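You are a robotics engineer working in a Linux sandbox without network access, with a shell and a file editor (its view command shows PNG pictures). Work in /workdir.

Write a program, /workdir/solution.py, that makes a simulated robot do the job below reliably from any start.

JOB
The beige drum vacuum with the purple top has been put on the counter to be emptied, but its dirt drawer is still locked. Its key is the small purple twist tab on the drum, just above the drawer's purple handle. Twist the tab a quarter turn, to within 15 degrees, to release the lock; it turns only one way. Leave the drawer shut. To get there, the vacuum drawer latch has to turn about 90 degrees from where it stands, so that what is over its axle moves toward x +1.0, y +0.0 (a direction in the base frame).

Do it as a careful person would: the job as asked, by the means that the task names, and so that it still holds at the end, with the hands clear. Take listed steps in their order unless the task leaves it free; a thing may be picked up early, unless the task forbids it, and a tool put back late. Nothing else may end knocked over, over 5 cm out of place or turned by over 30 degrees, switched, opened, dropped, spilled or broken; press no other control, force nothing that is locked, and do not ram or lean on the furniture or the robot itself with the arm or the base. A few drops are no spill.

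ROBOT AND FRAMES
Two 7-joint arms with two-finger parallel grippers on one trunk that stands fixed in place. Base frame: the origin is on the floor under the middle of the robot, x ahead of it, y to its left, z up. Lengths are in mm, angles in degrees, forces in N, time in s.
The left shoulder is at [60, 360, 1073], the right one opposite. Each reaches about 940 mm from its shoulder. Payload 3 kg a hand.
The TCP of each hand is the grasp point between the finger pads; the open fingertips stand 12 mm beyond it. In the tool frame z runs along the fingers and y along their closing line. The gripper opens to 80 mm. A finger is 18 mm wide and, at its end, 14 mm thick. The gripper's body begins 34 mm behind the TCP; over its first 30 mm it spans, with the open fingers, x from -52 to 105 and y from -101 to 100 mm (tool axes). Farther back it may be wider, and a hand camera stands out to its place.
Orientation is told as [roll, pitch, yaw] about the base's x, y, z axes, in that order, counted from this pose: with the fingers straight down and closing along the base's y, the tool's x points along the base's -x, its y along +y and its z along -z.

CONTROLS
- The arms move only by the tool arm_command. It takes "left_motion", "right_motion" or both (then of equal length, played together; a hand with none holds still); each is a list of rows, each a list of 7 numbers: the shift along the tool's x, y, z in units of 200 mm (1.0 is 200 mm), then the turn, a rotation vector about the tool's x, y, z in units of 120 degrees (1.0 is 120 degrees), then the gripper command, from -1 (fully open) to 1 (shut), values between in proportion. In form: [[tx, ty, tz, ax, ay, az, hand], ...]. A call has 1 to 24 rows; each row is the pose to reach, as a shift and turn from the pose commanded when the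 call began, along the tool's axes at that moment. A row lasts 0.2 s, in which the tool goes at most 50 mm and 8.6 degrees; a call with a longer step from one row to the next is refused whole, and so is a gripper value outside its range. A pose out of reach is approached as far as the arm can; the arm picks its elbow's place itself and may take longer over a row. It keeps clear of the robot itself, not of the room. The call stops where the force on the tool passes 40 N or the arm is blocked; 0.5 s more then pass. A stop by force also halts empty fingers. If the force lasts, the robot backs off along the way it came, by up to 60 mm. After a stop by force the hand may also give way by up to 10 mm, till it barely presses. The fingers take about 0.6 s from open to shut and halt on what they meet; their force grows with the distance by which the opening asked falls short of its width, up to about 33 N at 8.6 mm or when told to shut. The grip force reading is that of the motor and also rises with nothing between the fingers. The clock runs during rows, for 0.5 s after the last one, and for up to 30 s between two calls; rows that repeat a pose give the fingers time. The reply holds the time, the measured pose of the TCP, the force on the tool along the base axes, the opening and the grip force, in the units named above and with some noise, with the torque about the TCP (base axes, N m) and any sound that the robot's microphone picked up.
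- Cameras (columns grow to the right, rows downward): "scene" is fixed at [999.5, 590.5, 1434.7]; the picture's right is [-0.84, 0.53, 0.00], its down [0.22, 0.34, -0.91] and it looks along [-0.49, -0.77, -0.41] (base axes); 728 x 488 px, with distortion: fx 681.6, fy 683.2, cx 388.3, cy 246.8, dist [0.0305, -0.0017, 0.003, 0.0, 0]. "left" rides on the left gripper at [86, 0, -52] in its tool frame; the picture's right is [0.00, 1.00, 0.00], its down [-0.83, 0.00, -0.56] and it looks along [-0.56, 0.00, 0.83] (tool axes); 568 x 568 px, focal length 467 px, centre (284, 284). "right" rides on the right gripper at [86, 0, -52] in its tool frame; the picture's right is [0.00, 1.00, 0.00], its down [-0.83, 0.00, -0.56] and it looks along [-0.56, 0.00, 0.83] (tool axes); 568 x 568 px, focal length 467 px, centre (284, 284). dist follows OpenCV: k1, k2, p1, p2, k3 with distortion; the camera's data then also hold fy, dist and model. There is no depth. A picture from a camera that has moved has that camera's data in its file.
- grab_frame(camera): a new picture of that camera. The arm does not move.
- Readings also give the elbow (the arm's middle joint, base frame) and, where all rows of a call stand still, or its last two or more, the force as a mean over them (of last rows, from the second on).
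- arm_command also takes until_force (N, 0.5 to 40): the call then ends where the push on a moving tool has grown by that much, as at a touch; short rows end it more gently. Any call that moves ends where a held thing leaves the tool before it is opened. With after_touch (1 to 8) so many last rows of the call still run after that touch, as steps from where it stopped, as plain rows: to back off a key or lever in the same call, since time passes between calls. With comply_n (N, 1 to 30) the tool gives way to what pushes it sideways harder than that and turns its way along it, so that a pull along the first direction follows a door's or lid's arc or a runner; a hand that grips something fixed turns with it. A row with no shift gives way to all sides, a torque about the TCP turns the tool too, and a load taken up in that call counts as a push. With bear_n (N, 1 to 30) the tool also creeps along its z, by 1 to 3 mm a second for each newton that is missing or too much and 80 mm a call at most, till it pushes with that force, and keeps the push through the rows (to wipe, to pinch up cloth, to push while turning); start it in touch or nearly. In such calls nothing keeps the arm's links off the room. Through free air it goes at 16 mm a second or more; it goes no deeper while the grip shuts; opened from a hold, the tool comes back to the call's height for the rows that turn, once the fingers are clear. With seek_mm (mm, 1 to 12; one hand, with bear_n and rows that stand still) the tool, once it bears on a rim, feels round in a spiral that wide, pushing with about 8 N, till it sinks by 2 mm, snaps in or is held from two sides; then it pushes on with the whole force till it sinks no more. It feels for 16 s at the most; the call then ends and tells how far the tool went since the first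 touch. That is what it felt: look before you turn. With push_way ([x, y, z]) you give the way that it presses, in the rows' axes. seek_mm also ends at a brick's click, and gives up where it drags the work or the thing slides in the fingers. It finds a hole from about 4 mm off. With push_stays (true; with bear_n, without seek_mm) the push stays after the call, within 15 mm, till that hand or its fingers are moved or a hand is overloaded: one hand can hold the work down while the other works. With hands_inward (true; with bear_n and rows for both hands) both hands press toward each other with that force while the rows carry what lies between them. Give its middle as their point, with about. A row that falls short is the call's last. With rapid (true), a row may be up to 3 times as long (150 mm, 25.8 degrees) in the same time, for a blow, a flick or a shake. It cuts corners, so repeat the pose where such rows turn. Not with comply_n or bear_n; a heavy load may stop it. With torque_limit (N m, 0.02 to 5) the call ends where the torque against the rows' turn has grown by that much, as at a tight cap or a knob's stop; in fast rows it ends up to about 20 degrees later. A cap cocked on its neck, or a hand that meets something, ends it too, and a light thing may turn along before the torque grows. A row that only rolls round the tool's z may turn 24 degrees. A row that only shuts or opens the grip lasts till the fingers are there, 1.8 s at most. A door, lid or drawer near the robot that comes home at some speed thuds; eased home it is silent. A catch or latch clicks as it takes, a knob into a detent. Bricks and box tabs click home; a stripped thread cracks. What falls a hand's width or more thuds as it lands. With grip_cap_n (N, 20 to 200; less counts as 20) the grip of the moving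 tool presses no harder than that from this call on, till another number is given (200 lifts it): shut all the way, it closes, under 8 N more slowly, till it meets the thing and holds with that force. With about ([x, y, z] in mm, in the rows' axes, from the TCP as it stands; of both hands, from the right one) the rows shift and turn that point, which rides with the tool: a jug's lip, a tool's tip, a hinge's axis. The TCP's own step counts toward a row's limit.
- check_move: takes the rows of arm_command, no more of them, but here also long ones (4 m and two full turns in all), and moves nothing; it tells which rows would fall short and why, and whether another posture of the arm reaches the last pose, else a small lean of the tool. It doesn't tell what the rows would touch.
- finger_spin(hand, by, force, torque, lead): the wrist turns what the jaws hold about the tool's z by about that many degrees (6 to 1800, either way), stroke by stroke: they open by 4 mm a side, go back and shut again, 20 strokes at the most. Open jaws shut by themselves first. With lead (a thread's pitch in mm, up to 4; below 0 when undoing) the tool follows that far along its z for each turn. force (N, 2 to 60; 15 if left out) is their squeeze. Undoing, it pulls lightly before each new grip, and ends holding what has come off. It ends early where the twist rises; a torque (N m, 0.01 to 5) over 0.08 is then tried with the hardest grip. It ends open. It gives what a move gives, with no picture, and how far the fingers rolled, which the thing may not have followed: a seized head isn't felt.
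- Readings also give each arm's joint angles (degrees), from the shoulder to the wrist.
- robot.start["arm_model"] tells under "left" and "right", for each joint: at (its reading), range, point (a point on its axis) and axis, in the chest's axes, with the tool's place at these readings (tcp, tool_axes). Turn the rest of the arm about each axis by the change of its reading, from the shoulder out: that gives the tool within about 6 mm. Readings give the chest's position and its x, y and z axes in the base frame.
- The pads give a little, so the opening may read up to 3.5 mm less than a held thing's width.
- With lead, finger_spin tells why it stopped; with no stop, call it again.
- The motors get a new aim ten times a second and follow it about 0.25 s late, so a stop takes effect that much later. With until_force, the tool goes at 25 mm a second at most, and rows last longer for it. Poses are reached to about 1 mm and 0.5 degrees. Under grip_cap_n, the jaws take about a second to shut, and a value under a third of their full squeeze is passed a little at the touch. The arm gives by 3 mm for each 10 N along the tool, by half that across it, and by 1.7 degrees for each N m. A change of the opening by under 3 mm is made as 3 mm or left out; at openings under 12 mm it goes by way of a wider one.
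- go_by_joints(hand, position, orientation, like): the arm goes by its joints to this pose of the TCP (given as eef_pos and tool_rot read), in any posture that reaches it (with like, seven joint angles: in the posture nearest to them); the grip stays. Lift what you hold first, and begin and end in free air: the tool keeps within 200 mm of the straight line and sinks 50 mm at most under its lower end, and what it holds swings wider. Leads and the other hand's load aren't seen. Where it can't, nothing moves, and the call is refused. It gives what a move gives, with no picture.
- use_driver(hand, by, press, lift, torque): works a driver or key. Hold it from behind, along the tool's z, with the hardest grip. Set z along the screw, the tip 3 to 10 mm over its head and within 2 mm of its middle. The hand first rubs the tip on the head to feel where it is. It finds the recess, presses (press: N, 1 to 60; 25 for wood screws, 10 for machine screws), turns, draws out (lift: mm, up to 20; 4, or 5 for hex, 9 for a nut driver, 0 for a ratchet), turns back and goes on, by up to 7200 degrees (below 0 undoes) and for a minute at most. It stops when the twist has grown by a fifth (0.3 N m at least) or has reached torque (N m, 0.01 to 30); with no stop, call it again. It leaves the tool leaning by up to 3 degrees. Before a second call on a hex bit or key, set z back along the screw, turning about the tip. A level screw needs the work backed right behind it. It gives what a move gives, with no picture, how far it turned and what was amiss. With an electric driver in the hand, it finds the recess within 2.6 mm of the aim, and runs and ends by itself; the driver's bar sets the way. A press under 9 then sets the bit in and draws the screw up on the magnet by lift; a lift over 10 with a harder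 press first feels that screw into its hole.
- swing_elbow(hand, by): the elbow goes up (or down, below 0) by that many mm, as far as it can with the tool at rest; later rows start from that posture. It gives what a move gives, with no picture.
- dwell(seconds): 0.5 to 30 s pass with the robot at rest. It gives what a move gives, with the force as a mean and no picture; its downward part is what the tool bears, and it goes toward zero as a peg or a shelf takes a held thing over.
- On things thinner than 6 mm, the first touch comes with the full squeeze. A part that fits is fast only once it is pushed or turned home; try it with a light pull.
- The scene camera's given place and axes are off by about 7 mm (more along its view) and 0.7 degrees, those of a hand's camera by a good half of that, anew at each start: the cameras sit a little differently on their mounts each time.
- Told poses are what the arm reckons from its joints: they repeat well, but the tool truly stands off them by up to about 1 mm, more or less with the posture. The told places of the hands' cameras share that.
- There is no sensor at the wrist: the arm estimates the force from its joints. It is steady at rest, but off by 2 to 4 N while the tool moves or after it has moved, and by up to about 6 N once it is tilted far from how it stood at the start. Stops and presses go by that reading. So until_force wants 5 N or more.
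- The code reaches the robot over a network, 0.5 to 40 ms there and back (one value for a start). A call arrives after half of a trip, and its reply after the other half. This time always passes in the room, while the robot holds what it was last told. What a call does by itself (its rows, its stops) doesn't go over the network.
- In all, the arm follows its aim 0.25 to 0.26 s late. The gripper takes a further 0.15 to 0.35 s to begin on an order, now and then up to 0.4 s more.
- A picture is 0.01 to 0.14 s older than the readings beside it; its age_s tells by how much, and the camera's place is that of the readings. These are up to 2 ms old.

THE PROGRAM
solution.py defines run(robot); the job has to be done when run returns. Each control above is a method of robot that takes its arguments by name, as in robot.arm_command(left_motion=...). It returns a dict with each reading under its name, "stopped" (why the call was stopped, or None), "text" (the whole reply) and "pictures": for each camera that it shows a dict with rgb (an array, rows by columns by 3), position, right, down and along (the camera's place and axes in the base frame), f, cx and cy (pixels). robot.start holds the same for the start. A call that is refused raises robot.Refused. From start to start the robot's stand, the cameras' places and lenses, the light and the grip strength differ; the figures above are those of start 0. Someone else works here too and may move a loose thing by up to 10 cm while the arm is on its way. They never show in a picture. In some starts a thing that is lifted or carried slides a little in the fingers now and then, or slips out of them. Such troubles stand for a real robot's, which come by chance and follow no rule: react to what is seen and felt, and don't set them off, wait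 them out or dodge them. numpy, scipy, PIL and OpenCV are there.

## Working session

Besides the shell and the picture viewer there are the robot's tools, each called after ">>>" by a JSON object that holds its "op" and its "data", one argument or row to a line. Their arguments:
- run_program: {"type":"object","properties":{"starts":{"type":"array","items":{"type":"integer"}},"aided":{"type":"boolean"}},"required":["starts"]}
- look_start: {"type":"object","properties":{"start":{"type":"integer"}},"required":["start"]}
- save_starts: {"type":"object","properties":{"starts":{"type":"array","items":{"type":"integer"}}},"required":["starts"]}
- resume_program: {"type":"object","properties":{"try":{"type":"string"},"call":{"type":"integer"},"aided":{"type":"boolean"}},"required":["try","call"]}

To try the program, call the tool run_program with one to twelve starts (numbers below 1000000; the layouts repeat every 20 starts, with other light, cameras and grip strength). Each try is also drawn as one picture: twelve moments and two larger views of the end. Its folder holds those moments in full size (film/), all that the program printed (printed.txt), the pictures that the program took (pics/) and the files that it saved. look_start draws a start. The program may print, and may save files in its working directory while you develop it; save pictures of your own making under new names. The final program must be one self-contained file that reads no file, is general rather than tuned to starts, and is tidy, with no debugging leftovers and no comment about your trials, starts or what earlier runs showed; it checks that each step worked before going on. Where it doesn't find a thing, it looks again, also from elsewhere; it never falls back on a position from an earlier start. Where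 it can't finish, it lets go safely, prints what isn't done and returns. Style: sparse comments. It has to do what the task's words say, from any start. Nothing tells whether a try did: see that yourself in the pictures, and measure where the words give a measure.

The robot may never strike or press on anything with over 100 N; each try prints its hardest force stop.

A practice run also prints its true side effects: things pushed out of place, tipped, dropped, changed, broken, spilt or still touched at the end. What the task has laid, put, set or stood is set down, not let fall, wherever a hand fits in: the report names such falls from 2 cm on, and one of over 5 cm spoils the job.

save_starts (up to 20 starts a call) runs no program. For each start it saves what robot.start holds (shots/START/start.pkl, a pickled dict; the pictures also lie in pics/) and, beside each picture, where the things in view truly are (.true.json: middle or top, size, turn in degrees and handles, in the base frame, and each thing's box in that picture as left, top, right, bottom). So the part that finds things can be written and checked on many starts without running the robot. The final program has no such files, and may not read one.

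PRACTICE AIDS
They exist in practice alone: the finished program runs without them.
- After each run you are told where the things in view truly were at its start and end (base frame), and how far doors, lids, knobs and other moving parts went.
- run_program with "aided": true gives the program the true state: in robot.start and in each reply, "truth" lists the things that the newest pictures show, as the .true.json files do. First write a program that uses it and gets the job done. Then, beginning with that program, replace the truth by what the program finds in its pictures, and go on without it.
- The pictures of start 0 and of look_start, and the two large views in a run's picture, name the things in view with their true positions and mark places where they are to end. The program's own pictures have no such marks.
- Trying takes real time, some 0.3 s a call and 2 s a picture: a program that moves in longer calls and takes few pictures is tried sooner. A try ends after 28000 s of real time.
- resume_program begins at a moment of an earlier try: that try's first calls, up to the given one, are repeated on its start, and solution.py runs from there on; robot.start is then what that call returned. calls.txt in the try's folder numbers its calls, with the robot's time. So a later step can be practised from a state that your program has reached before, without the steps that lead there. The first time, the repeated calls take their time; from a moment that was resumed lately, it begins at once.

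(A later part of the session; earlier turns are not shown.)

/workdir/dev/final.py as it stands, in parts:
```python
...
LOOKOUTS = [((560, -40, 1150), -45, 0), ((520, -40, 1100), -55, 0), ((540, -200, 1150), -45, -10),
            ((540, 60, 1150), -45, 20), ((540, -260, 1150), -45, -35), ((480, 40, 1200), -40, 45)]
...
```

```bash
cd /workdir && cat dev/final.py
```

```text
"""Release the drum vacuum's drawer lock by giving its purple tab a quarter turn.

The tab hangs from a level axle and swings out from the drum. One hand pinches its side edges
and turns with it in short strokes; the hand camera measures the tab before and after each.
"""
from collections import namedtuple
from itertools import permutations, product

import cv2
import numpy as np
from scipy.optimize import least_squares
from scipy.spatial.transform import Rotation

TURN = 90.0
TURN_SLACK = 4.0
TURN_ALLOWED = 15.0
TAB_STOP = 100.0
TAB_WIDTH = 32.0
MAX_STROKES = 12

# Vacuum frame: origin in the middle of the axle, x into the drum, y along the axle, z up.
PINCH_POINT = np.array([-1.5, 0.0, -38.0])
PINCH_STANDOFF = 10.5
VIEW_CENTRE = np.array([0.0, 0.0, -50.0])

FINGERS_DOWN = np.diag([-1.0, 1.0, -1.0])
CAMERA_AT = np.array([86.0, 0.0, -52.0])
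CAMERA_ALONG = np.array([-0.56, 0.0, 0.828])
WIDE, AROUND_TAB = 80.0, 56.0

# Poses are given for the right hand and mirrored for the left.
PARKED = (500, -420, 1230)
# (TCP, pitch, yaw)
LOOKOUTS = [((560, -40, 1150), -45, 0), ((520, -40, 1100), -55, 0), ((540, -200, 1150), -45, -10),
            ((540, 60, 1150), -45, 20), ((540, -260, 1150), -45, -35), ((480, 40, 1200), -40, 45)]
# (pitch, yaw, roll about the line of sight, distance from the camera to VIEW_CENTRE)
SURVEY_VIEWS = [(-45, 0, 0, 225), (-42, 35, 25, 190), (-45, 35, -20, 190), (-28, 0, 0, 195),
                (-42, -25, -30, 190), (-60, 0, 0, 180)]
FRONT_VIEWS = [(-60, 0, 0, 185), (-55, 15, 0, 215), (-40, 0, 0, 240)]
# (wrist pitch at the pinch, longest stroke); above a pitch of -30 the gripper nears the drum.
STROKES = [(-62, 32), (-53, 23), (-68, 23), (-46, 16), (-72, 16)]

# Camera mount error: shift (mm), turn (degrees), and the bias of colour edges (px).
MOUNT_NOMINAL = np.array([0, 0, 0, 0, 0, 0, -0.5])
MOUNT_SPREAD = np.array([1.0, 1.0, 1.3, 0.1, 0.1, 0.1, 0.1])
MAX_MISFIT = 2.5
DIRECTIONS = np.array([(np.cos(a), np.sin(a)) for a in np.radians(np.arange(0, 360, 7.5))])

Latch = namedtuple("Latch", "x y z yaw angle")
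Sighting = namedtuple("Sighting", "picture tab handle")


class Trouble(Exception):
    """The job cannot go on."""


def rotation(axis, degrees):
    return Rotation.from_euler(axis, degrees, degrees=True).as_matrix()


def tool_axes(pitch, yaw):
    return rotation("z", yaw) @ rotation("y", pitch) @ FINGERS_DOWN


def to_base(latch, points):
    return np.asarray(points) @ rotation("z", latch.yaw).T + latch[:3]


def tab_balls():
    """Balls (x, y, z, radius) whose hull is the hanging tab with its hinge block."""
    plate = product((-1.5, -1.3), (-11.6, 11.6), (-0.2, -46.5), (3.8,))
    block = product((0.0, 7.1), (-8.2, 8.2), (3.4, -6.0), (0.0,))
    return np.array([*plate, *block])


def handle_balls():
    """Balls whose hull is the handle of the shut drawer: its two bends and its two feet."""
    balls = []
    for side in (-1, 1):
        for a in np.radians(np.linspace(0, 90, 5)):
            balls.append((-7.4 - 11.1 * np.cos(a), side * (28.1 + 11.1 * np.sin(a)), -109.5, 6.7))
        for a in np.radians(np.arange(0, 360, 30)):
            balls.append((11.9 + 2.1 * np.cos(a), side * (39.2 + 6.7 * np.cos(a)),
                          -109.5 + 6.7 * np.sin(a), 0.0))
    return np.array(balls)


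TAB, HANDLE = tab_balls(), handle_balls()


def purple_outlines(rgb, zoom=3):
    """The largest whole purple patches, each as how far it extends along DIRECTIONS."""
    logs = np.log(cv2.GaussianBlur(rgb.astype(np.float32), (0, 0), 0.8) + 8)
    purple = (logs[..., 0] + logs[..., 2]) / 2 - logs[..., 1]
    purple = cv2.resize(purple - np.median(purple), None, fx=zoom, fy=zoom)
    mask = (purple > 0.16).astype(np.uint8)
    mask = cv2.morphologyEx(mask, cv2.MORPH_OPEN, np.ones((5, 5), np.uint8))
    mask = cv2.morphologyEx(mask, cv2.MORPH_CLOSE, np.ones((13, 13), np.uint8))
    contours = cv2.findContours(mask, cv2.RETR_EXTERNAL, cv2.CHAIN_APPROX_SIMPLE)[0]
    size = np.array(rgb.shape[1::-1])
    outlines = []
    for contour in sorted(contours, key=cv2.contourArea, reverse=True):
        points = (contour[:, 0] + 0.5) / zoom
        whole = points.min() > 1 and (points < size - 1).all()
        if whole and cv2.contourArea(contour) > 150 * zoom ** 2:
            outlines.append((points @ DIRECTIONS.T).max(axis=0))
    return outlines[:4]


def camera_axes(picture):
    return np.array([picture["right"], picture["down"], picture["along"]])


def expected_outline(centres, radii, picture, mount):
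    seen = (centres - picture["position"]) @ camera_axes(picture).T
    seen = Rotation.from_rotvec(np.radians(mount[3:6])).apply(seen) + mount[:3]
    depth = np.maximum(seen[:, 2:], 10.0)
    slope = seen[:, :2] / depth @ DIRECTIONS.T
    reach = (slope + radii[:, None] / depth * np.hypot(1, slope)).max(axis=0)
    return picture["f"] * reach + DIRECTIONS @ (picture["cx"], picture["cy"]) + mount[6]


def misfit(latch, mount, sighting):
    tab = to_base(latch, TAB[:, :3] @ rotation("y", latch.angle).T)
    handle = to_base(latch, HANDLE[:, :3])
    return np.r_[expected_outline(tab, TAB[:, 3], sighting.picture, mount) - sighting.tab,
                 expected_outline(handle, HANDLE[:, 3], sighting.picture, mount) - sighting.handle]


def rms(values):
    return float(np.sqrt(np.mean(np.square(values))))


def rough_latch(sighting, angle):
    """A first guess from the handle's place and size in the picture."""
    picture, outline = sighting.picture, sighting.handle
    u, v = 2 * outline @ DIRECTIONS / len(DIRECTIONS) - (picture["cx"], picture["cy"])
    length = (outline + np.roll(outline, len(DIRECTIONS) // 2)).max()
    ray = np.array([u, v, picture["f"]]) @ camera_axes(picture)
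    handle = picture["position"] + ray * np.ptp(HANDLE[:, 1]) / length
    return Latch(*(handle - HANDLE[:, :3].mean(axis=0)), 0.0, angle)


def find_latch(picture, mount):
    """The latch and the pair of purple patches that show it, or None."""
    best, best_error = None, MAX_MISFIT
    for tab, handle in permutations(purple_outlines(picture["rgb"]), 2):
        sighting = Sighting(picture, tab, handle)
        for angle in (10.0, 80.0):
            fit = least_squares(lambda x: misfit(Latch(*x), mount, sighting),
                                rough_latch(sighting, angle), max_nfev=30)
            latch = Latch(*fit.x)
            plausible = abs(latch.yaw) < 60 and -10 < latch.angle < TAB_STOP + 10
            if plausible and rms(fit.fun) < best_error:
                best, best_error = (latch, sighting), rms(fit.fun)
    return best


def fit_mount(latch, sightings):
    """The latch and the camera mount error on which all sightings agree, or None."""
    def residuals(x):
        errors = [misfit(Latch(*x[:5]), x[5:], sighting) for sighting in sightings]
        return np.concatenate([*errors, (x[5:] - MOUNT_NOMINAL) / MOUNT_SPREAD])

    fit = least_squares(residuals, np.r_[latch, MOUNT_NOMINAL], max_nfev=50)
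    if rms(fit.fun[:-len(MOUNT_NOMINAL)]) > MAX_MISFIT:
        return None
    return Latch(*fit.x[:5]), fit.x[5:]


class Hand:
    def __init__(self, robot, name):
        self.robot, self.name = robot, name
        self.mirror = 1 if name == "right" else -1
        self.mount = MOUNT_NOMINAL
        self.reply = robot.start

    def reading(self, key):
        return self.reply[f"{self.name}_{key}"]

    def pose(self):
        return (np.array(self.reading("eef_pos"), float),
                rotation("xyz", self.reading("tool_rot")) @ FINGERS_DOWN)

    def mirrored(self, point):
        return np.array(point, float) * (1, self.mirror, 1)

    def motion(self, poses, opening, origin):
        start, axes = origin
        rows = [[*(axes.T @ (position - start) / 200),
                 *(np.degrees(Rotation.from_matrix(axes.T @ turned).as_rotvec()) / 120),
                 1 - 2 * opening / WIDE] for position, turned in poses]
        return {f"{self.name}_motion": np.array(rows).tolist()}

    def reaches(self, poses):
        reply = self.robot.check_move(**self.motion(poses, AROUND_TAB, self.pose()))
        return "fall short" not in reply["text"]

    def follow(self, poses, opening, origin, **options):
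        """Play poses, counted from origin. False if the call was stopped."""
        self.reply = self.robot.arm_command(**self.motion(poses, opening, origin), **options)
        return not self.reply["stopped"]

    def settle(self, seconds=1.0):
        self.reply = self.robot.dwell(seconds=seconds)

    def move(self, position, axes, opening=WIDE, step=35.0, **options):
        """Go in a straight line. False if the move was stopped."""
        start, start_axes = origin = self.pose()
        turn = Rotation.from_matrix(axes @ start_axes.T).as_rotvec()
        count = 1 + int(max(np.linalg.norm(position - start) / step,
                            np.degrees(np.linalg.norm(turn)) / 6))
        poses = [(start + (position - start) * share,
                  Rotation.from_rotvec(turn * share).as_matrix() @ start_axes)
                 for share in np.linspace(0, 1, count + 1)[1:]]
        for first in range(0, count, 24):
            part = poses[first:first + 24]
            if not self.follow(part, opening, origin, **options):
                return False
            origin = part[-1]
        return True

    def set_fingers(self, opening, **options):
        self.follow([self.pose()], opening, self.pose(), **options)

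    def wait_for(self, condition):
        for _ in range(8):
            if condition():
                return True
            self.settle(0.5)
        return condition()

    def pinch(self):
        self.set_fingers(0, grip_cap_n=20)
        self.wait_for(lambda: self.reading("gripper_force") > 10 or self.reading("grip_width") < 20)
        self.settle(0.5)
        return abs(self.reading("grip_width") - TAB_WIDTH) < 4

    def let_go(self, back=45.0):
        """Open the fingers, then draw straight back from what they point at."""
        for _ in range(2):
            self.set_fingers(AROUND_TAB)
            if self.wait_for(lambda: self.reading("grip_width") > AROUND_TAB - 6):
                break
        else:
            raise Trouble("the fingers do not open")
        position, axes = self.pose()
        ahead = np.cross(axes[:, 1], (0, 0, 1))
        self.move(position - back * ahead, axes, AROUND_TAB, step=15.0)

    def park(self):
        self.settle(0.5)
        if not self.move(self.mirrored(PARKED), FINGERS_DOWN):
            raise Trouble(f"the {self.name} hand cannot get out of the way")

    def look(self, position, axes):
        if not self.move(position, axes):
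            self.let_go()
            return None
        self.settle()
        picture = self.robot.grab_frame(camera=self.name)["pictures"][self.name]
        return find_latch(picture, self.mount)

    def look_at(self, latch, view):
        pitch, yaw, roll, distance = view
        rolled = Rotation.from_rotvec(CAMERA_ALONG * np.radians(self.mirror * roll)).as_matrix()
        axes = tool_axes(pitch, latch.yaw + self.mirror * yaw) @ rolled
        position = to_base(latch, VIEW_CENTRE) - axes @ (CAMERA_AT + CAMERA_ALONG * distance)
        return self.look(position, axes)

    def search(self):
        for position, pitch, yaw in LOOKOUTS:
            found = self.look(self.mirrored(position), tool_axes(pitch, self.mirror * yaw))
            if found:
                return found[0]
        raise Trouble("the tab and the handle of the shut drawer are not to be seen")

    def calibrate(self, latch):
        """Work out how the camera sits on this hand from several views of the latch."""
        for _ in range(3):
            sightings = []
            for view in SURVEY_VIEWS:
                found = self.look_at(latch, view)
                if found:
                    latch = found[0]
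                    sightings.append(found[1])
                else:
                    latch = self.search()
            agreed = fit_mount(latch, sightings) if len(sightings) >= 4 else None
            if agreed:
                latch, self.mount = agreed
                return latch
        raise Trouble("the views of the tab do not agree")

    def measure(self, latch):
        """The latch as seen from close by, with the hand left in front of it."""
        for _ in range(3):
            for view in FRONT_VIEWS:
                found = self.look_at(latch, view)
                if found:
                    moved = np.linalg.norm(np.subtract(found[0][:3], latch[:3]))
                    latch = found[0]
                    if moved < 20:
                        return latch
            latch = self.search()
        raise Trouble("the tab cannot be measured from close by")

    def stroke(self, latch, remaining):
        """Pinch the tab, turn with it about its axle by a share of what remains, and let go."""
        for pitch, longest in STROKES:
            arc = stroke_poses(latch, pitch, remaining / np.ceil(remaining / longest))
            if self.reaches(arc):
                break
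        else:
            raise Trouble("the tab is out of reach")
        arrived = self.move(*arc[0], AROUND_TAB, step=5.0, until_force=12)
        if arrived and np.linalg.norm(self.pose()[0] - arc[0][0]) < 3 and self.pinch():
            self.follow(arc[1:] + arc[-1:], 0, arc[0], until_force=18)
        self.let_go()


def stroke_poses(latch, pitch, degrees):
    pinch = rotation("y", latch.angle) @ PINCH_POINT
    pinch[0] = min(pinch[0], -PINCH_STANDOFF)
    return [(to_base(latch, rotation("y", turned) @ pinch), tool_axes(pitch + turned, latch.yaw))
            for turned in np.linspace(0, degrees, 2 + int(degrees / 2))]


def turn_tab(hand, latch):
    """Turn the tab a quarter turn and give the turn that was measured."""
    latch = hand.calibrate(latch)
    start = latch.angle
    goal = min(start + TURN, TAB_STOP - TURN_SLACK)
    latch = hand.measure(latch)
    idle = 0
    for _ in range(MAX_STROKES):
        if goal - latch.angle < TURN_SLACK or idle == 3:
            break
        hand.stroke(latch, goal - latch.angle)
        before, latch = latch, hand.measure(latch)
        idle = idle + 1 if latch.angle - before.angle < 2 else 0
    return latch.angle - start


def run(robot):
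    hand, other = Hand(robot, "right"), Hand(robot, "left")
    try:
        other.park()
        latch = hand.search()
        if latch.y > 20:
            hand.park()
            hand, other = other, hand
            latch = hand.search()
        turned = turn_tab(hand, latch)
        if abs(turned - TURN) < TURN_ALLOWED:
            print(f"Done: the tab is turned by {turned:.0f} degrees and the drawer is shut.")
        else:
            print(f"Not done: the tab is turned by only {turned:.0f} degrees.")
    except (Trouble, robot.Refused) as trouble:
        print(f"Not done: the lock is not known to be released, as {trouble}.")
    try:
        hand.let_go(back=80.0)
    except (Trouble, robot.Refused) as trouble:
        print(f"Not done: the hand is not drawn back, as {trouble}.")
```

```bash
cd /workdir && ls runs | tail -30 && ls runs/009_start1 runs/009_start1/pics && cat runs/009_start1/log.txt | head -80; cat dev/harness.py; cat dev/mk.py
```

```text
005_start14
005_start15
005_start18
005_start2
005_start3
005_start5
005_start6
005_start7
005_start9
006_start22
006_start23
006_start25
006_start27
006_start29
006_start30
006_start31
006_start38
007_start0
008_start100
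008_start101
008_start102
008_start116
009_start0
009_start1
009_start2
009_start3
009_start4
009_start5
009_start7
009_start8
runs/009_start1:
calls.txt
film
film.png
log.txt
pics
printed.txt
solution.py

runs/009_start1/pics:
000_left.json
000_left.png
000_right.json
000_right.png
000_scene.json
000_scene.png
007_right.json
007_right.png
010_right.json
010_right.png
014_right.json
014_right.png
018_right.json
018_right.png
021_right.json
021_right.png
025_right.json
025_right.png
arm left 4.4 [499.6, 420.3, 1230.0] [-0.1, 0.0, 0.0] F [0.0, -2.6, -0.6] w 80.0 [2.9, -21.1, -8.8, 117.2, -3.1, 83.7, -5.0] None
arm right 6.5 [560.1, -40.1, 1150.1] [0.1, -44.8, -0.2] F [-0.2, -1.0, 0.9] w 80.0 [2.9, -9.9, 30.7, 128.9, -43.3, 28.0, 68.3] None
frame 1 [([819.0, -50.0, 1071.0], -0.0)] None
arm right 8.9 [520.4, -40.7, 1099.5] [-0.4, -55.4, 0.2] F [-1.0, -0.6, 1.2] w 80.0 [-4.3, -13.5, 39.5, 137.4, -75.3, 23.0, 102.3] None
frame 2 [([819.0, -50.0, 1071.0], -0.0)] None
arm right 12.0 [539.5, -199.6, 1150.1] [0.6, -45.3, -10.0] F [0.7, -0.6, 1.1] w 80.0 [6.1, -25.5, 12.7, 146.0, -40.3, 23.0, 61.9] None
frame 3 [([819.0, -50.0, 1071.0], -0.0)] None
arm right 15.6 [540.5, 60.1, 1149.4] [0.1, -44.6, 19.9] F [-0.4, 0.1, 1.9] w 80.0 [15.2, -2.0, 25.4, 123.2, -41.4, 20.9, 55.1] None
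frame 4 [([819.0, -50.0, 1071.0], -0.0)] None
arm right 19.7 [539.7, -260.0, 1151.5] [0.0, -45.1, -35.1] F [0.4, 0.1, 1.1] w 80.0 [1.2, -25.3, 16.9, 141.9, -44.1, 41.8, 81.8] None
frame 5 [([819.0, -50.0, 1071.0], -0.0)] None
arm right 24.5 [480.3, 39.5, 1200.2] [-0.2, -40.2, 45.0] F [-0.1, -0.2, 0.6] w 80.0 [50.0, -14.9, -6.3, 131.4, -1.8, 23.2, -0.2] None
frame 6 [([819.0, -50.0, 1071.0], -0.0)] None
arm right 27.2 [480.3, 39.5, 1199.9] [-0.1, -40.2, 44.8] F [-0.7, -0.3, 0.3] w 56.0 [50.0, -14.9, -6.3, 131.5, -1.8, 23.1, -0.1] None
arm right 28.9 [423.8, -16.8, 1200.0] [-0.1, -40.4, 44.8] F [0.7, 1.3, 0.6] w 56.0 [49.9, -29.7, -6.5, 144.5, -5.2, 24.7, 2.2] None

_run = run
def _log(*a): print(*a, file=open('log.txt','a'))
class Proxy:
    def __init__(s, r):
        s.r, s.start, s.Refused = r, r.start, r.Refused
        s.nframe = 0; s.nshut = 0; s.blank = (); s.hook = None; s.fmax = 0; s.truth = None
    def arm_command(s, **k):
        if s.hook: k = s.hook(k) or k
        R = s.r.arm_command(**k); h = 'left' if 'left_motion' in k else 'right'
        s.fmax = max(s.fmax, np.linalg.norm(R[h+'_ft_force']))
        _log('arm', h, R['t'], R[h+'_eef_pos'], R[h+'_tool_rot'], 'F', R[h+'_ft_force'], 'w', R[h+'_grip_width'], R[h+'_joint angles'], R['stopped'])
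        return R
    def grab_frame(s, **k):
        R = s.r.grab_frame(**k); s.nframe += 1
        l = [(t['pivot'], t['now']) for t in R.get('truth', []) if 'latch' in t['name']]
        if s.nframe in s.blank:
            for p in R['pictures'].values(): p['rgb'] = p['rgb'] * 0
        f = find_latch(list(R['pictures'].values())[0], MOUNT_NOMINAL)
        _log('frame', s.nframe, l, None if f is None else np.round(f[0], 1))
        return R
    def check_move(s, **k):
        R = s.r.check_move(**k); _log('check', R['text']); return R
    def __getattr__(s, n): return getattr(s.r, n)
def shove(robot, name, a, b, pitch=-35, yaw=0):
    h = Hand(robot, name); h.settle(0.5); p0, Q0 = h.pose(); Q = tool_axes(pitch, yaw)
    a, b = np.array(a, float), np.array(b, float)
    back = a + (-70, 0, 0)
    h.move(back + (-30, 0, 120), Q, 0); h.move(back, Q, 0); h.move(a, Q, 0)
    h.move(b, Q, 0, step=3); p = h.pose()[0]
    u = (a - b) / np.linalg.norm(a - b)
    h.move(p + u * 15, Q, 0); h.move(p + u * 15 + (-90, 0, 0), Q, 0); h.move(back + (-30, 0, 120), Q, 0); h.move(p0, Q0)
def run(robot):
    P = np.array([t for t in robot.start['truth'] if 'latch' in t['name']][0]['pivot'])
    x = Proxy(robot)
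    case = CASES[int(round(robot.start['left_eef_pos'][0] * 10))]
    print('case', case)
    if case in ('far', 'twist', 'toleft', 'twist2'):
        Hand(robot, 'left').park()
    if case == 'far':
        shove(robot, 'right', P + (-25, 0, -150), P + (95, 0, -150), -45)
    if case == 'twist':
        shove(robot, 'right', P + (-22, -75, -106), P + (-22, 20, -106), -45)
    if case == 'twist2':
        shove(robot, 'right', P + (-22, 75, -106), P + (-22, -10, -106), -45)
    if case == 'toleft':
        shove(robot, 'right', P + (75, -160, -135), P + (75, -40, -135), -45)
    if case == 'blank':
        x.blank = (1, 2, 5, 12, 13, 14, 16)
    if case == 'blind':
        x.blank = range(10, 200)
    if case == 'miss':
        def hook(k):
            if k.get('until_force') == 18 and x.nshut < 2:
                x.nshut += 1
                k = dict(k); m = np.array(k['right_motion']); m[4 * x.nshut:, 6] = -0.3; k['right_motion'] = m.tolist(); return k
        x.hook = hook
    if case == 'left':
        Hand(x, 'right').park(); h = Hand(x, 'left'); h.settle()
        print(turn_tab(h, h.search())); h.let_go(80)
    else:
        x.start = robot.dwell(seconds=0.5); _run(x)
    print('fmax', round(x.fmax, 1), 'frames', x.nframe)
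import sys,pickle
cases={}
for a in sys.argv[1:]:
    n,c=a.split(':');s=pickle.load(open(f'/workdir/shots/{n}/start.pkl','rb'))
    cases[int(round(s['left_eef_pos'][0]*10))]=c
open('/workdir/solution.py','w').write(open('/workdir/dev/final.py').read()+f'\nCASES={cases}\n'+open('/workdir/dev/harness.py').read())
```

```bash
cd /workdir && cp dev/final.py solution.py && python -c "
from PIL import Image
fs=['007','010','014','018','021','025']
im=Image.new('RGB',(568*3,568*2))
for i,f in enumerate(fs):
    im.paste(Image.open(f'runs/009_start1/pics/{f}_right.png'),((i%3)*568,(i//3)*568))
im.save('dev/lookouts.png')
"
```

```text
(no output)
```

View /workdir/dev/lookouts.png

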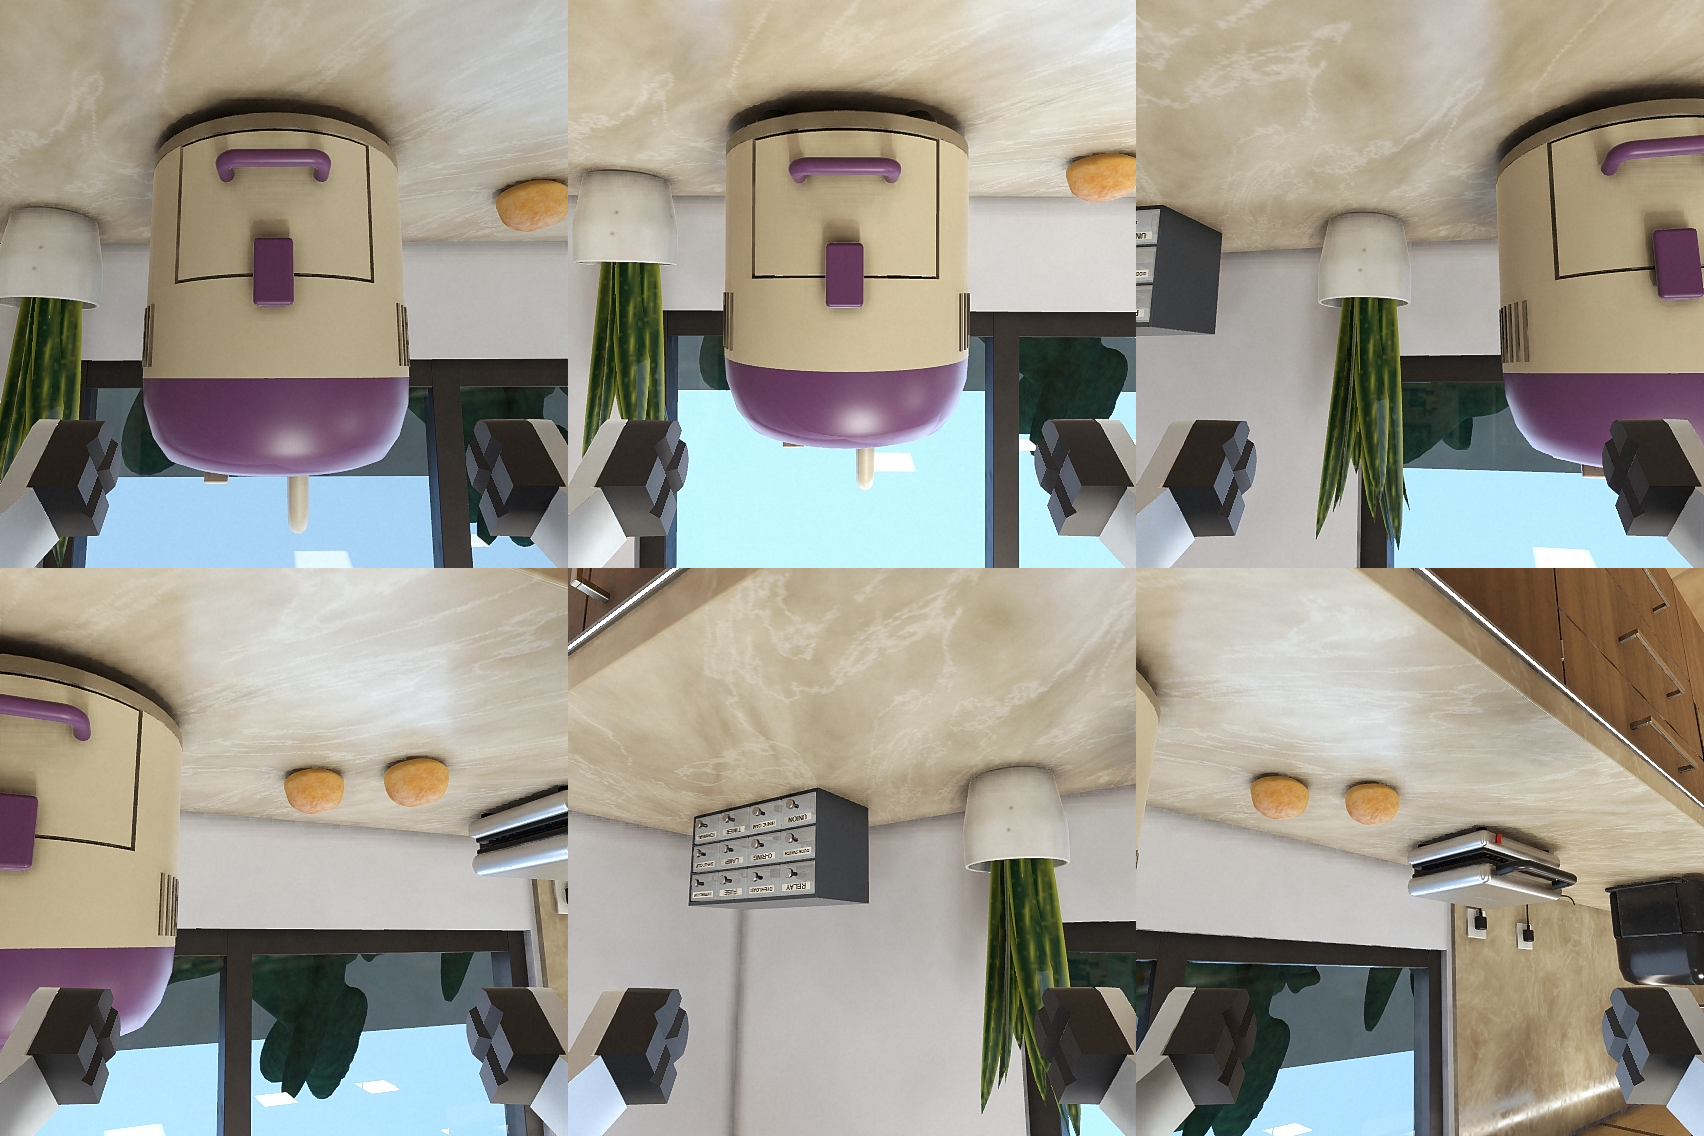

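```bash
cd /workdir && python - <<'EOF'
p='dev/final.py'
s=open(p).read()
old=s[s.index("LOOKOUTS = ["):s.index("# (pitch, yaw, roll about")]
new='''LOOKOUTS = [((560, -40, 1150), -45, 0), ((520, -40, 1100), -55, 0), ((540, -170, 1150), -45, 15),
            ((540, -200, 1150), -45, -10), ((540, -260, 1150), -45, -35), ((540, 40, 1150), -45, -5),
            ((540, 60, 1150), -45, 20), ((480, 40, 1200), -40, 45)]
'''
s=s.replace(old,new)
s=s.replace("for position, pitch, yaw in LOOKOUTS:","for position, pitch, yaw in 2 * LOOKOUTS:")
s=s.replace("MAX_STROKES = 12\n","MAX_STROKES = 12\nLEFT_HAND_FROM_Y = 20.0\n")
s=s.replace("if latch.y > 20:","if latch.y > LEFT_HAND_FROM_Y:")
open(p,'w').write(s)
h=open('dev/harness.py').read()
h=h.replace("    if case == 'blind':","""    if case == 'blank2':
        x.blank = (1, 2, 3, 4, 5, 6, 7, 8)
    if case == 'blank3':
        x.blank = (1, 2, 3)
    if case == 'switch':
        global LEFT_HAND_FROM_Y
        LEFT_HAND_FROM_Y = -100
    if case == 'blind':""")
open('dev/harness.py','w').write(h)
EOF
awk 'length>100{print FILENAME": "FNR": "length}' dev/final.py
python dev/mk.py 1:blank 0:blank2 2:blank3 3:switch 4:switch 5:switch && tail -5 solution.py
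```

```text
dev/final.py: 36: 101
        Hand(x, 'right').park(); h = Hand(x, 'left'); h.settle()
        print(turn_tab(h, h.search())); h.let_go(80)
    else:
        x.start = robot.dwell(seconds=0.5); _run(x)
    print('fmax', round(x.fmax, 1), 'frames', x.nframe)
```

>>> {"op": "run_program", "data": {
  "starts": [1,0,2,3,4,5],
  "aided": true
}}

```text
start 1: the program ran to its end; ended at 114 s after 83 calls; force stops 0; side effects: none; picture: runs/010_start1/film.png
truly, at the start (base frame, mm): vacuum drawer latch middle [817.0, -50.0, 1047.0], turned to -0.0 degrees (shut 0.0, open 100.0); vacuum switch middle [918.0, -105.0, 1218.0], turned to -0.0 degrees (shut 0.0, open 36.0); drum vacuum middle [960.0, -50.0, 1078.0], turned -90.0 degrees; vacuum dirt drawer middle [897.0, -50.0, 974.0], slid to 0.0 (shut 0.0, open 200.0)
truly, at the end (base frame, mm): vacuum drawer latch middle [795.0, -50.0, 1072.0], turned to 90.0 degrees (shut 0.0, open 100.0); vacuum dirt drawer middle [897.0, -50.0, 974.0], slid to 0.0 (shut 0.0, open 200.0); drum vacuum middle [960.0, -50.0, 1078.0], turned -90.0 degrees; vacuum switch middle [918.0, -105.0, 1218.0], turned to -0.0 degrees (shut 0.0, open 36.0); vacuum hose inlet middle [990.0, -112.0, 1215.0], turned to -0.0 degrees (shut -90.0, open 90.0)
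truly, parts that move: vacuum drawer latch turns from 0 (shut) to 100 (open) degrees: -0 at the start, -0 to 90 on the way, 90 at the end; vacuum switch turns from 0 (shut) to 36 (open) degrees: -0 at the start, -0 to -0 on the way, -0 at the end; vacuum dirt drawer slides from 0 (shut) to 200 (open) mm: 0 at the start, 0 to 0 on the way, 0 at the end; vacuum hose inlet turns from -90 (shut) to 90 (open) degrees: -0 at the start, -0 to -0 on the way, -0 at the end
case blank
Done: the tab is turned by 90 degrees and the drawer is shut.
fmax 3.4 frames 19

start 0: the program ran to its end; ended at 110 s after 83 calls; force stops 0; side effects: none; picture: runs/010_start0/film.png
truly, at the start (base frame, mm): vacuum drawer latch middle [867.0, 0.0, 1047.0], turned to -0.0 degrees (shut 0.0, open 100.0); vacuum switch middle [968.0, -55.0, 1218.0], turned to -0.0 degrees (shut 0.0, open 36.0)
truly, at the end (base frame, mm): vacuum drawer latch middle [845.0, 0.0, 1072.0], turned to 89.5 degrees (shut 0.0, open 100.0); vacuum dirt drawer middle [947.0, 0.0, 974.0], slid to 0.0 (shut 0.0, open 200.0); drum vacuum middle [1010.0, 0.0, 1078.0], turned -90.0 degrees; vacuum switch middle [968.0, -55.0, 1218.0], turned to -0.0 degrees (shut 0.0, open 36.0)
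truly, parts that move: vacuum drawer latch turns from 0 (shut) to 100 (open) degrees: -0 at the start, -0 to 89.6 on the way, 89.5 at the end; vacuum switch turns from 0 (shut) to 36 (open) degrees: -0 at the start, -0 to -0 on the way, -0 at the end; vacuum dirt drawer slides from 0 (shut) to 200 (open) mm: 0 at the start, 0 to 0 on the way, 0 at the end
case blank2
Done: the tab is turned by 90 degrees and the drawer is shut.
fmax 4.9 frames 19

start 2: the program ran to its end; ended at 106 s after 74 calls; force stops 0; side effects: none; picture: runs/010_start2/film.png
truly, at the start (base frame, mm): vacuum drawer latch middle [817.0, 0.0, 1047.0], turned to -0.0 degrees (shut 0.0, open 100.0); vacuum switch middle [918.0, -55.0, 1218.0], turned to -0.0 degrees (shut 0.0, open 36.0)
truly, at the end (base frame, mm): vacuum drawer latch middle [795.0, 0.0, 1072.0], turned to 89.4 degrees (shut 0.0, open 100.0); vacuum dirt drawer middle [897.0, 0.0, 974.0], slid to 0.0 (shut 0.0, open 200.0); drum vacuum middle [960.0, 0.0, 1078.0], turned -90.0 degrees; vacuum switch middle [918.0, -55.0, 1218.0], turned to -0.0 degrees (shut 0.0, open 36.0)
truly, parts that move: vacuum drawer latch turns from 0 (shut) to 100 (open) degrees: -0 at the start, -0 to 89.5 on the way, 89.4 at the end; vacuum switch turns from 0 (shut) to 36 (open) degrees: -0 at the start, -0 to -0 on the way, -0 at the end; vacuum dirt drawer slides from 0 (shut) to 200 (open) mm: 0 at the start, 0 to 0 on the way, 0 at the end
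case blank3
Done: the tab is turned by 89 degrees and the drawer is shut.
fmax 5.7 frames 16

start 3: the program ran to its end; ended at 95 s after 64 calls; force stops 0; side effects: none; picture: runs/010_start3/film.png
truly, at the start (base frame, mm): vacuum drawer latch middle [867.0, 0.0, 1047.0], turned to -0.0 degrees (shut 0.0, open 100.0)
truly, at the end (base frame, mm): vacuum drawer latch middle [845.0, 0.0, 1072.0], turned to 89.9 degrees (shut 0.0, open 100.0); vacuum dirt drawer middle [947.0, 0.0, 974.0], slid to 0.0 (shut 0.0, open 200.0); drum vacuum middle [1010.0, 0.0, 1078.0], turned -90.0 degrees; vacuum switch middle [967.0, -55.0, 1218.0], turned to -0.0 degrees (shut 0.0, open 36.0)
truly, parts that move: vacuum drawer latch turns from 0 (shut) to 100 (open) degrees: -0 at the start, -0 to 89.9 on the way, 89.9 at the end; vacuum switch turns from 0 (shut) to 36 (open) degrees: -0 at the start, -0 to -0 on the way, -0 at the end; vacuum dirt drawer slides from 0 (shut) to 200 (open) mm: 0 at the start, 0 to 0 on the way, 0 at the end
case switch
Done: the tab is turned by 90 degrees and the drawer is shut.
fmax 5.5 frames 12

start 4: the program ran to its end; ended at 100 s after 64 calls; force stops 0; side effects: none; picture: runs/010_start4/film.png
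truly, at the start (base frame, mm): vacuum drawer latch middle [818.0, -50.0, 1047.0], turned to -0.0 degrees (shut 0.0, open 100.0); vacuum switch middle [918.0, -105.0, 1218.0], turned to -0.0 degrees (shut 0.0, open 36.0); drum vacuum middle [960.0, -50.0, 1078.0], turned -90.0 degrees; vacuum dirt drawer middle [897.0, -50.0, 974.0], slid to 0.0 (shut 0.0, open 200.0)
truly, at the end (base frame, mm): vacuum drawer latch middle [795.0, -50.0, 1072.0], turned to 89.0 degrees (shut 0.0, open 100.0); vacuum dirt drawer middle [897.0, -50.0, 974.0], slid to 0.0 (shut 0.0, open 200.0); drum vacuum middle [960.0, -50.0, 1078.0], turned -90.0 degrees; vacuum switch middle [918.0, -105.0, 1218.0], turned to -0.0 degrees (shut 0.0, open 36.0)
truly, parts that move: vacuum drawer latch turns from 0 (shut) to 100 (open) degrees: -0 at the start, -0 to 89 on the way, 89 at the end; vacuum switch turns from 0 (shut) to 36 (open) degrees: -0 at the start, -0 to -0 on the way, -0 at the end; vacuum dirt drawer slides from 0 (shut) to 200 (open) mm: 0 at the start, 0 to 0 on the way, 0 at the end
case switch
Done: the tab is turned by 88 degrees and the drawer is shut.
fmax 6.8 frames 12

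start 5: the program ran to its end; ended at 96 s after 64 calls; force stops 0; side effects: none; picture: runs/010_start5/film.png
truly, at the start (base frame, mm): vacuum drawer latch middle [817.0, 0.0, 1047.0], turned to -0.0 degrees (shut 0.0, open 100.0); vacuum switch middle [918.0, -55.0, 1218.0], turned to -0.0 degrees (shut 0.0, open 36.0)
truly, at the end (base frame, mm): vacuum drawer latch middle [796.0, 0.0, 1073.0], turned to 90.1 degrees (shut 0.0, open 100.0); vacuum dirt drawer middle [897.0, 0.0, 974.0], slid to 0.0 (shut 0.0, open 200.0); drum vacuum middle [960.0, 0.0, 1078.0], turned -90.0 degrees; vacuum switch middle [918.0, -55.0, 1218.0], turned to -0.0 degrees (shut 0.0, open 36.0)
truly, parts that move: vacuum drawer latch turns from 0 (shut) to 100 (open) degrees: -0 at the start, -0 to 90.1 on the way, 90.1 at the end; vacuum switch turns from 0 (shut) to 36 (open) degrees: -0 at the start, -0 to -0 on the way, -0 at the end; vacuum dirt drawer slides from 0 (shut) to 200 (open) mm: 0 at the start, 0 to 0 on the way, 0 at the end
case switch
Done: the tab is turned by 90 degrees and the drawer is shut.
fmax 3.4 frames 12
```

```bash
cd /workdir && python - <<'EOF'
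p='dev/final.py'
s=open(p).read()
old=s[s.index("LOOKOUTS = ["):s.index("# (pitch, yaw, roll about")]
new='''LOOKOUTS = [((560, -40, 1150), -45, 0), ((520, -40, 1100), -55, 0),
            ((540, -170, 1150), -45, 15), ((540, -200, 1150), -45, -10),
            ((540, -260, 1150), -45, -35), ((540, 40, 1150), -45, -5),
            ((540, 60, 1150), -45, 20), ((480, 40, 1200), -40, 45)]
'''
open(p,'w').write(s.replace(old,new))
EOF
cp dev/final.py solution.py && awk 'length>100{print FNR": "length}' solution.py; grep -n -i "truth\|open(\|harness\|log\.txt" solution.py; python -m pyflakes solution.py 2>&1 | head; python -c "import solution; print('ok')"; md5sum solution.py
```

```text
python3.13: No module named pyflakes
ok
5677955a0a55f989179f01bf029cedc7  solution.py
```

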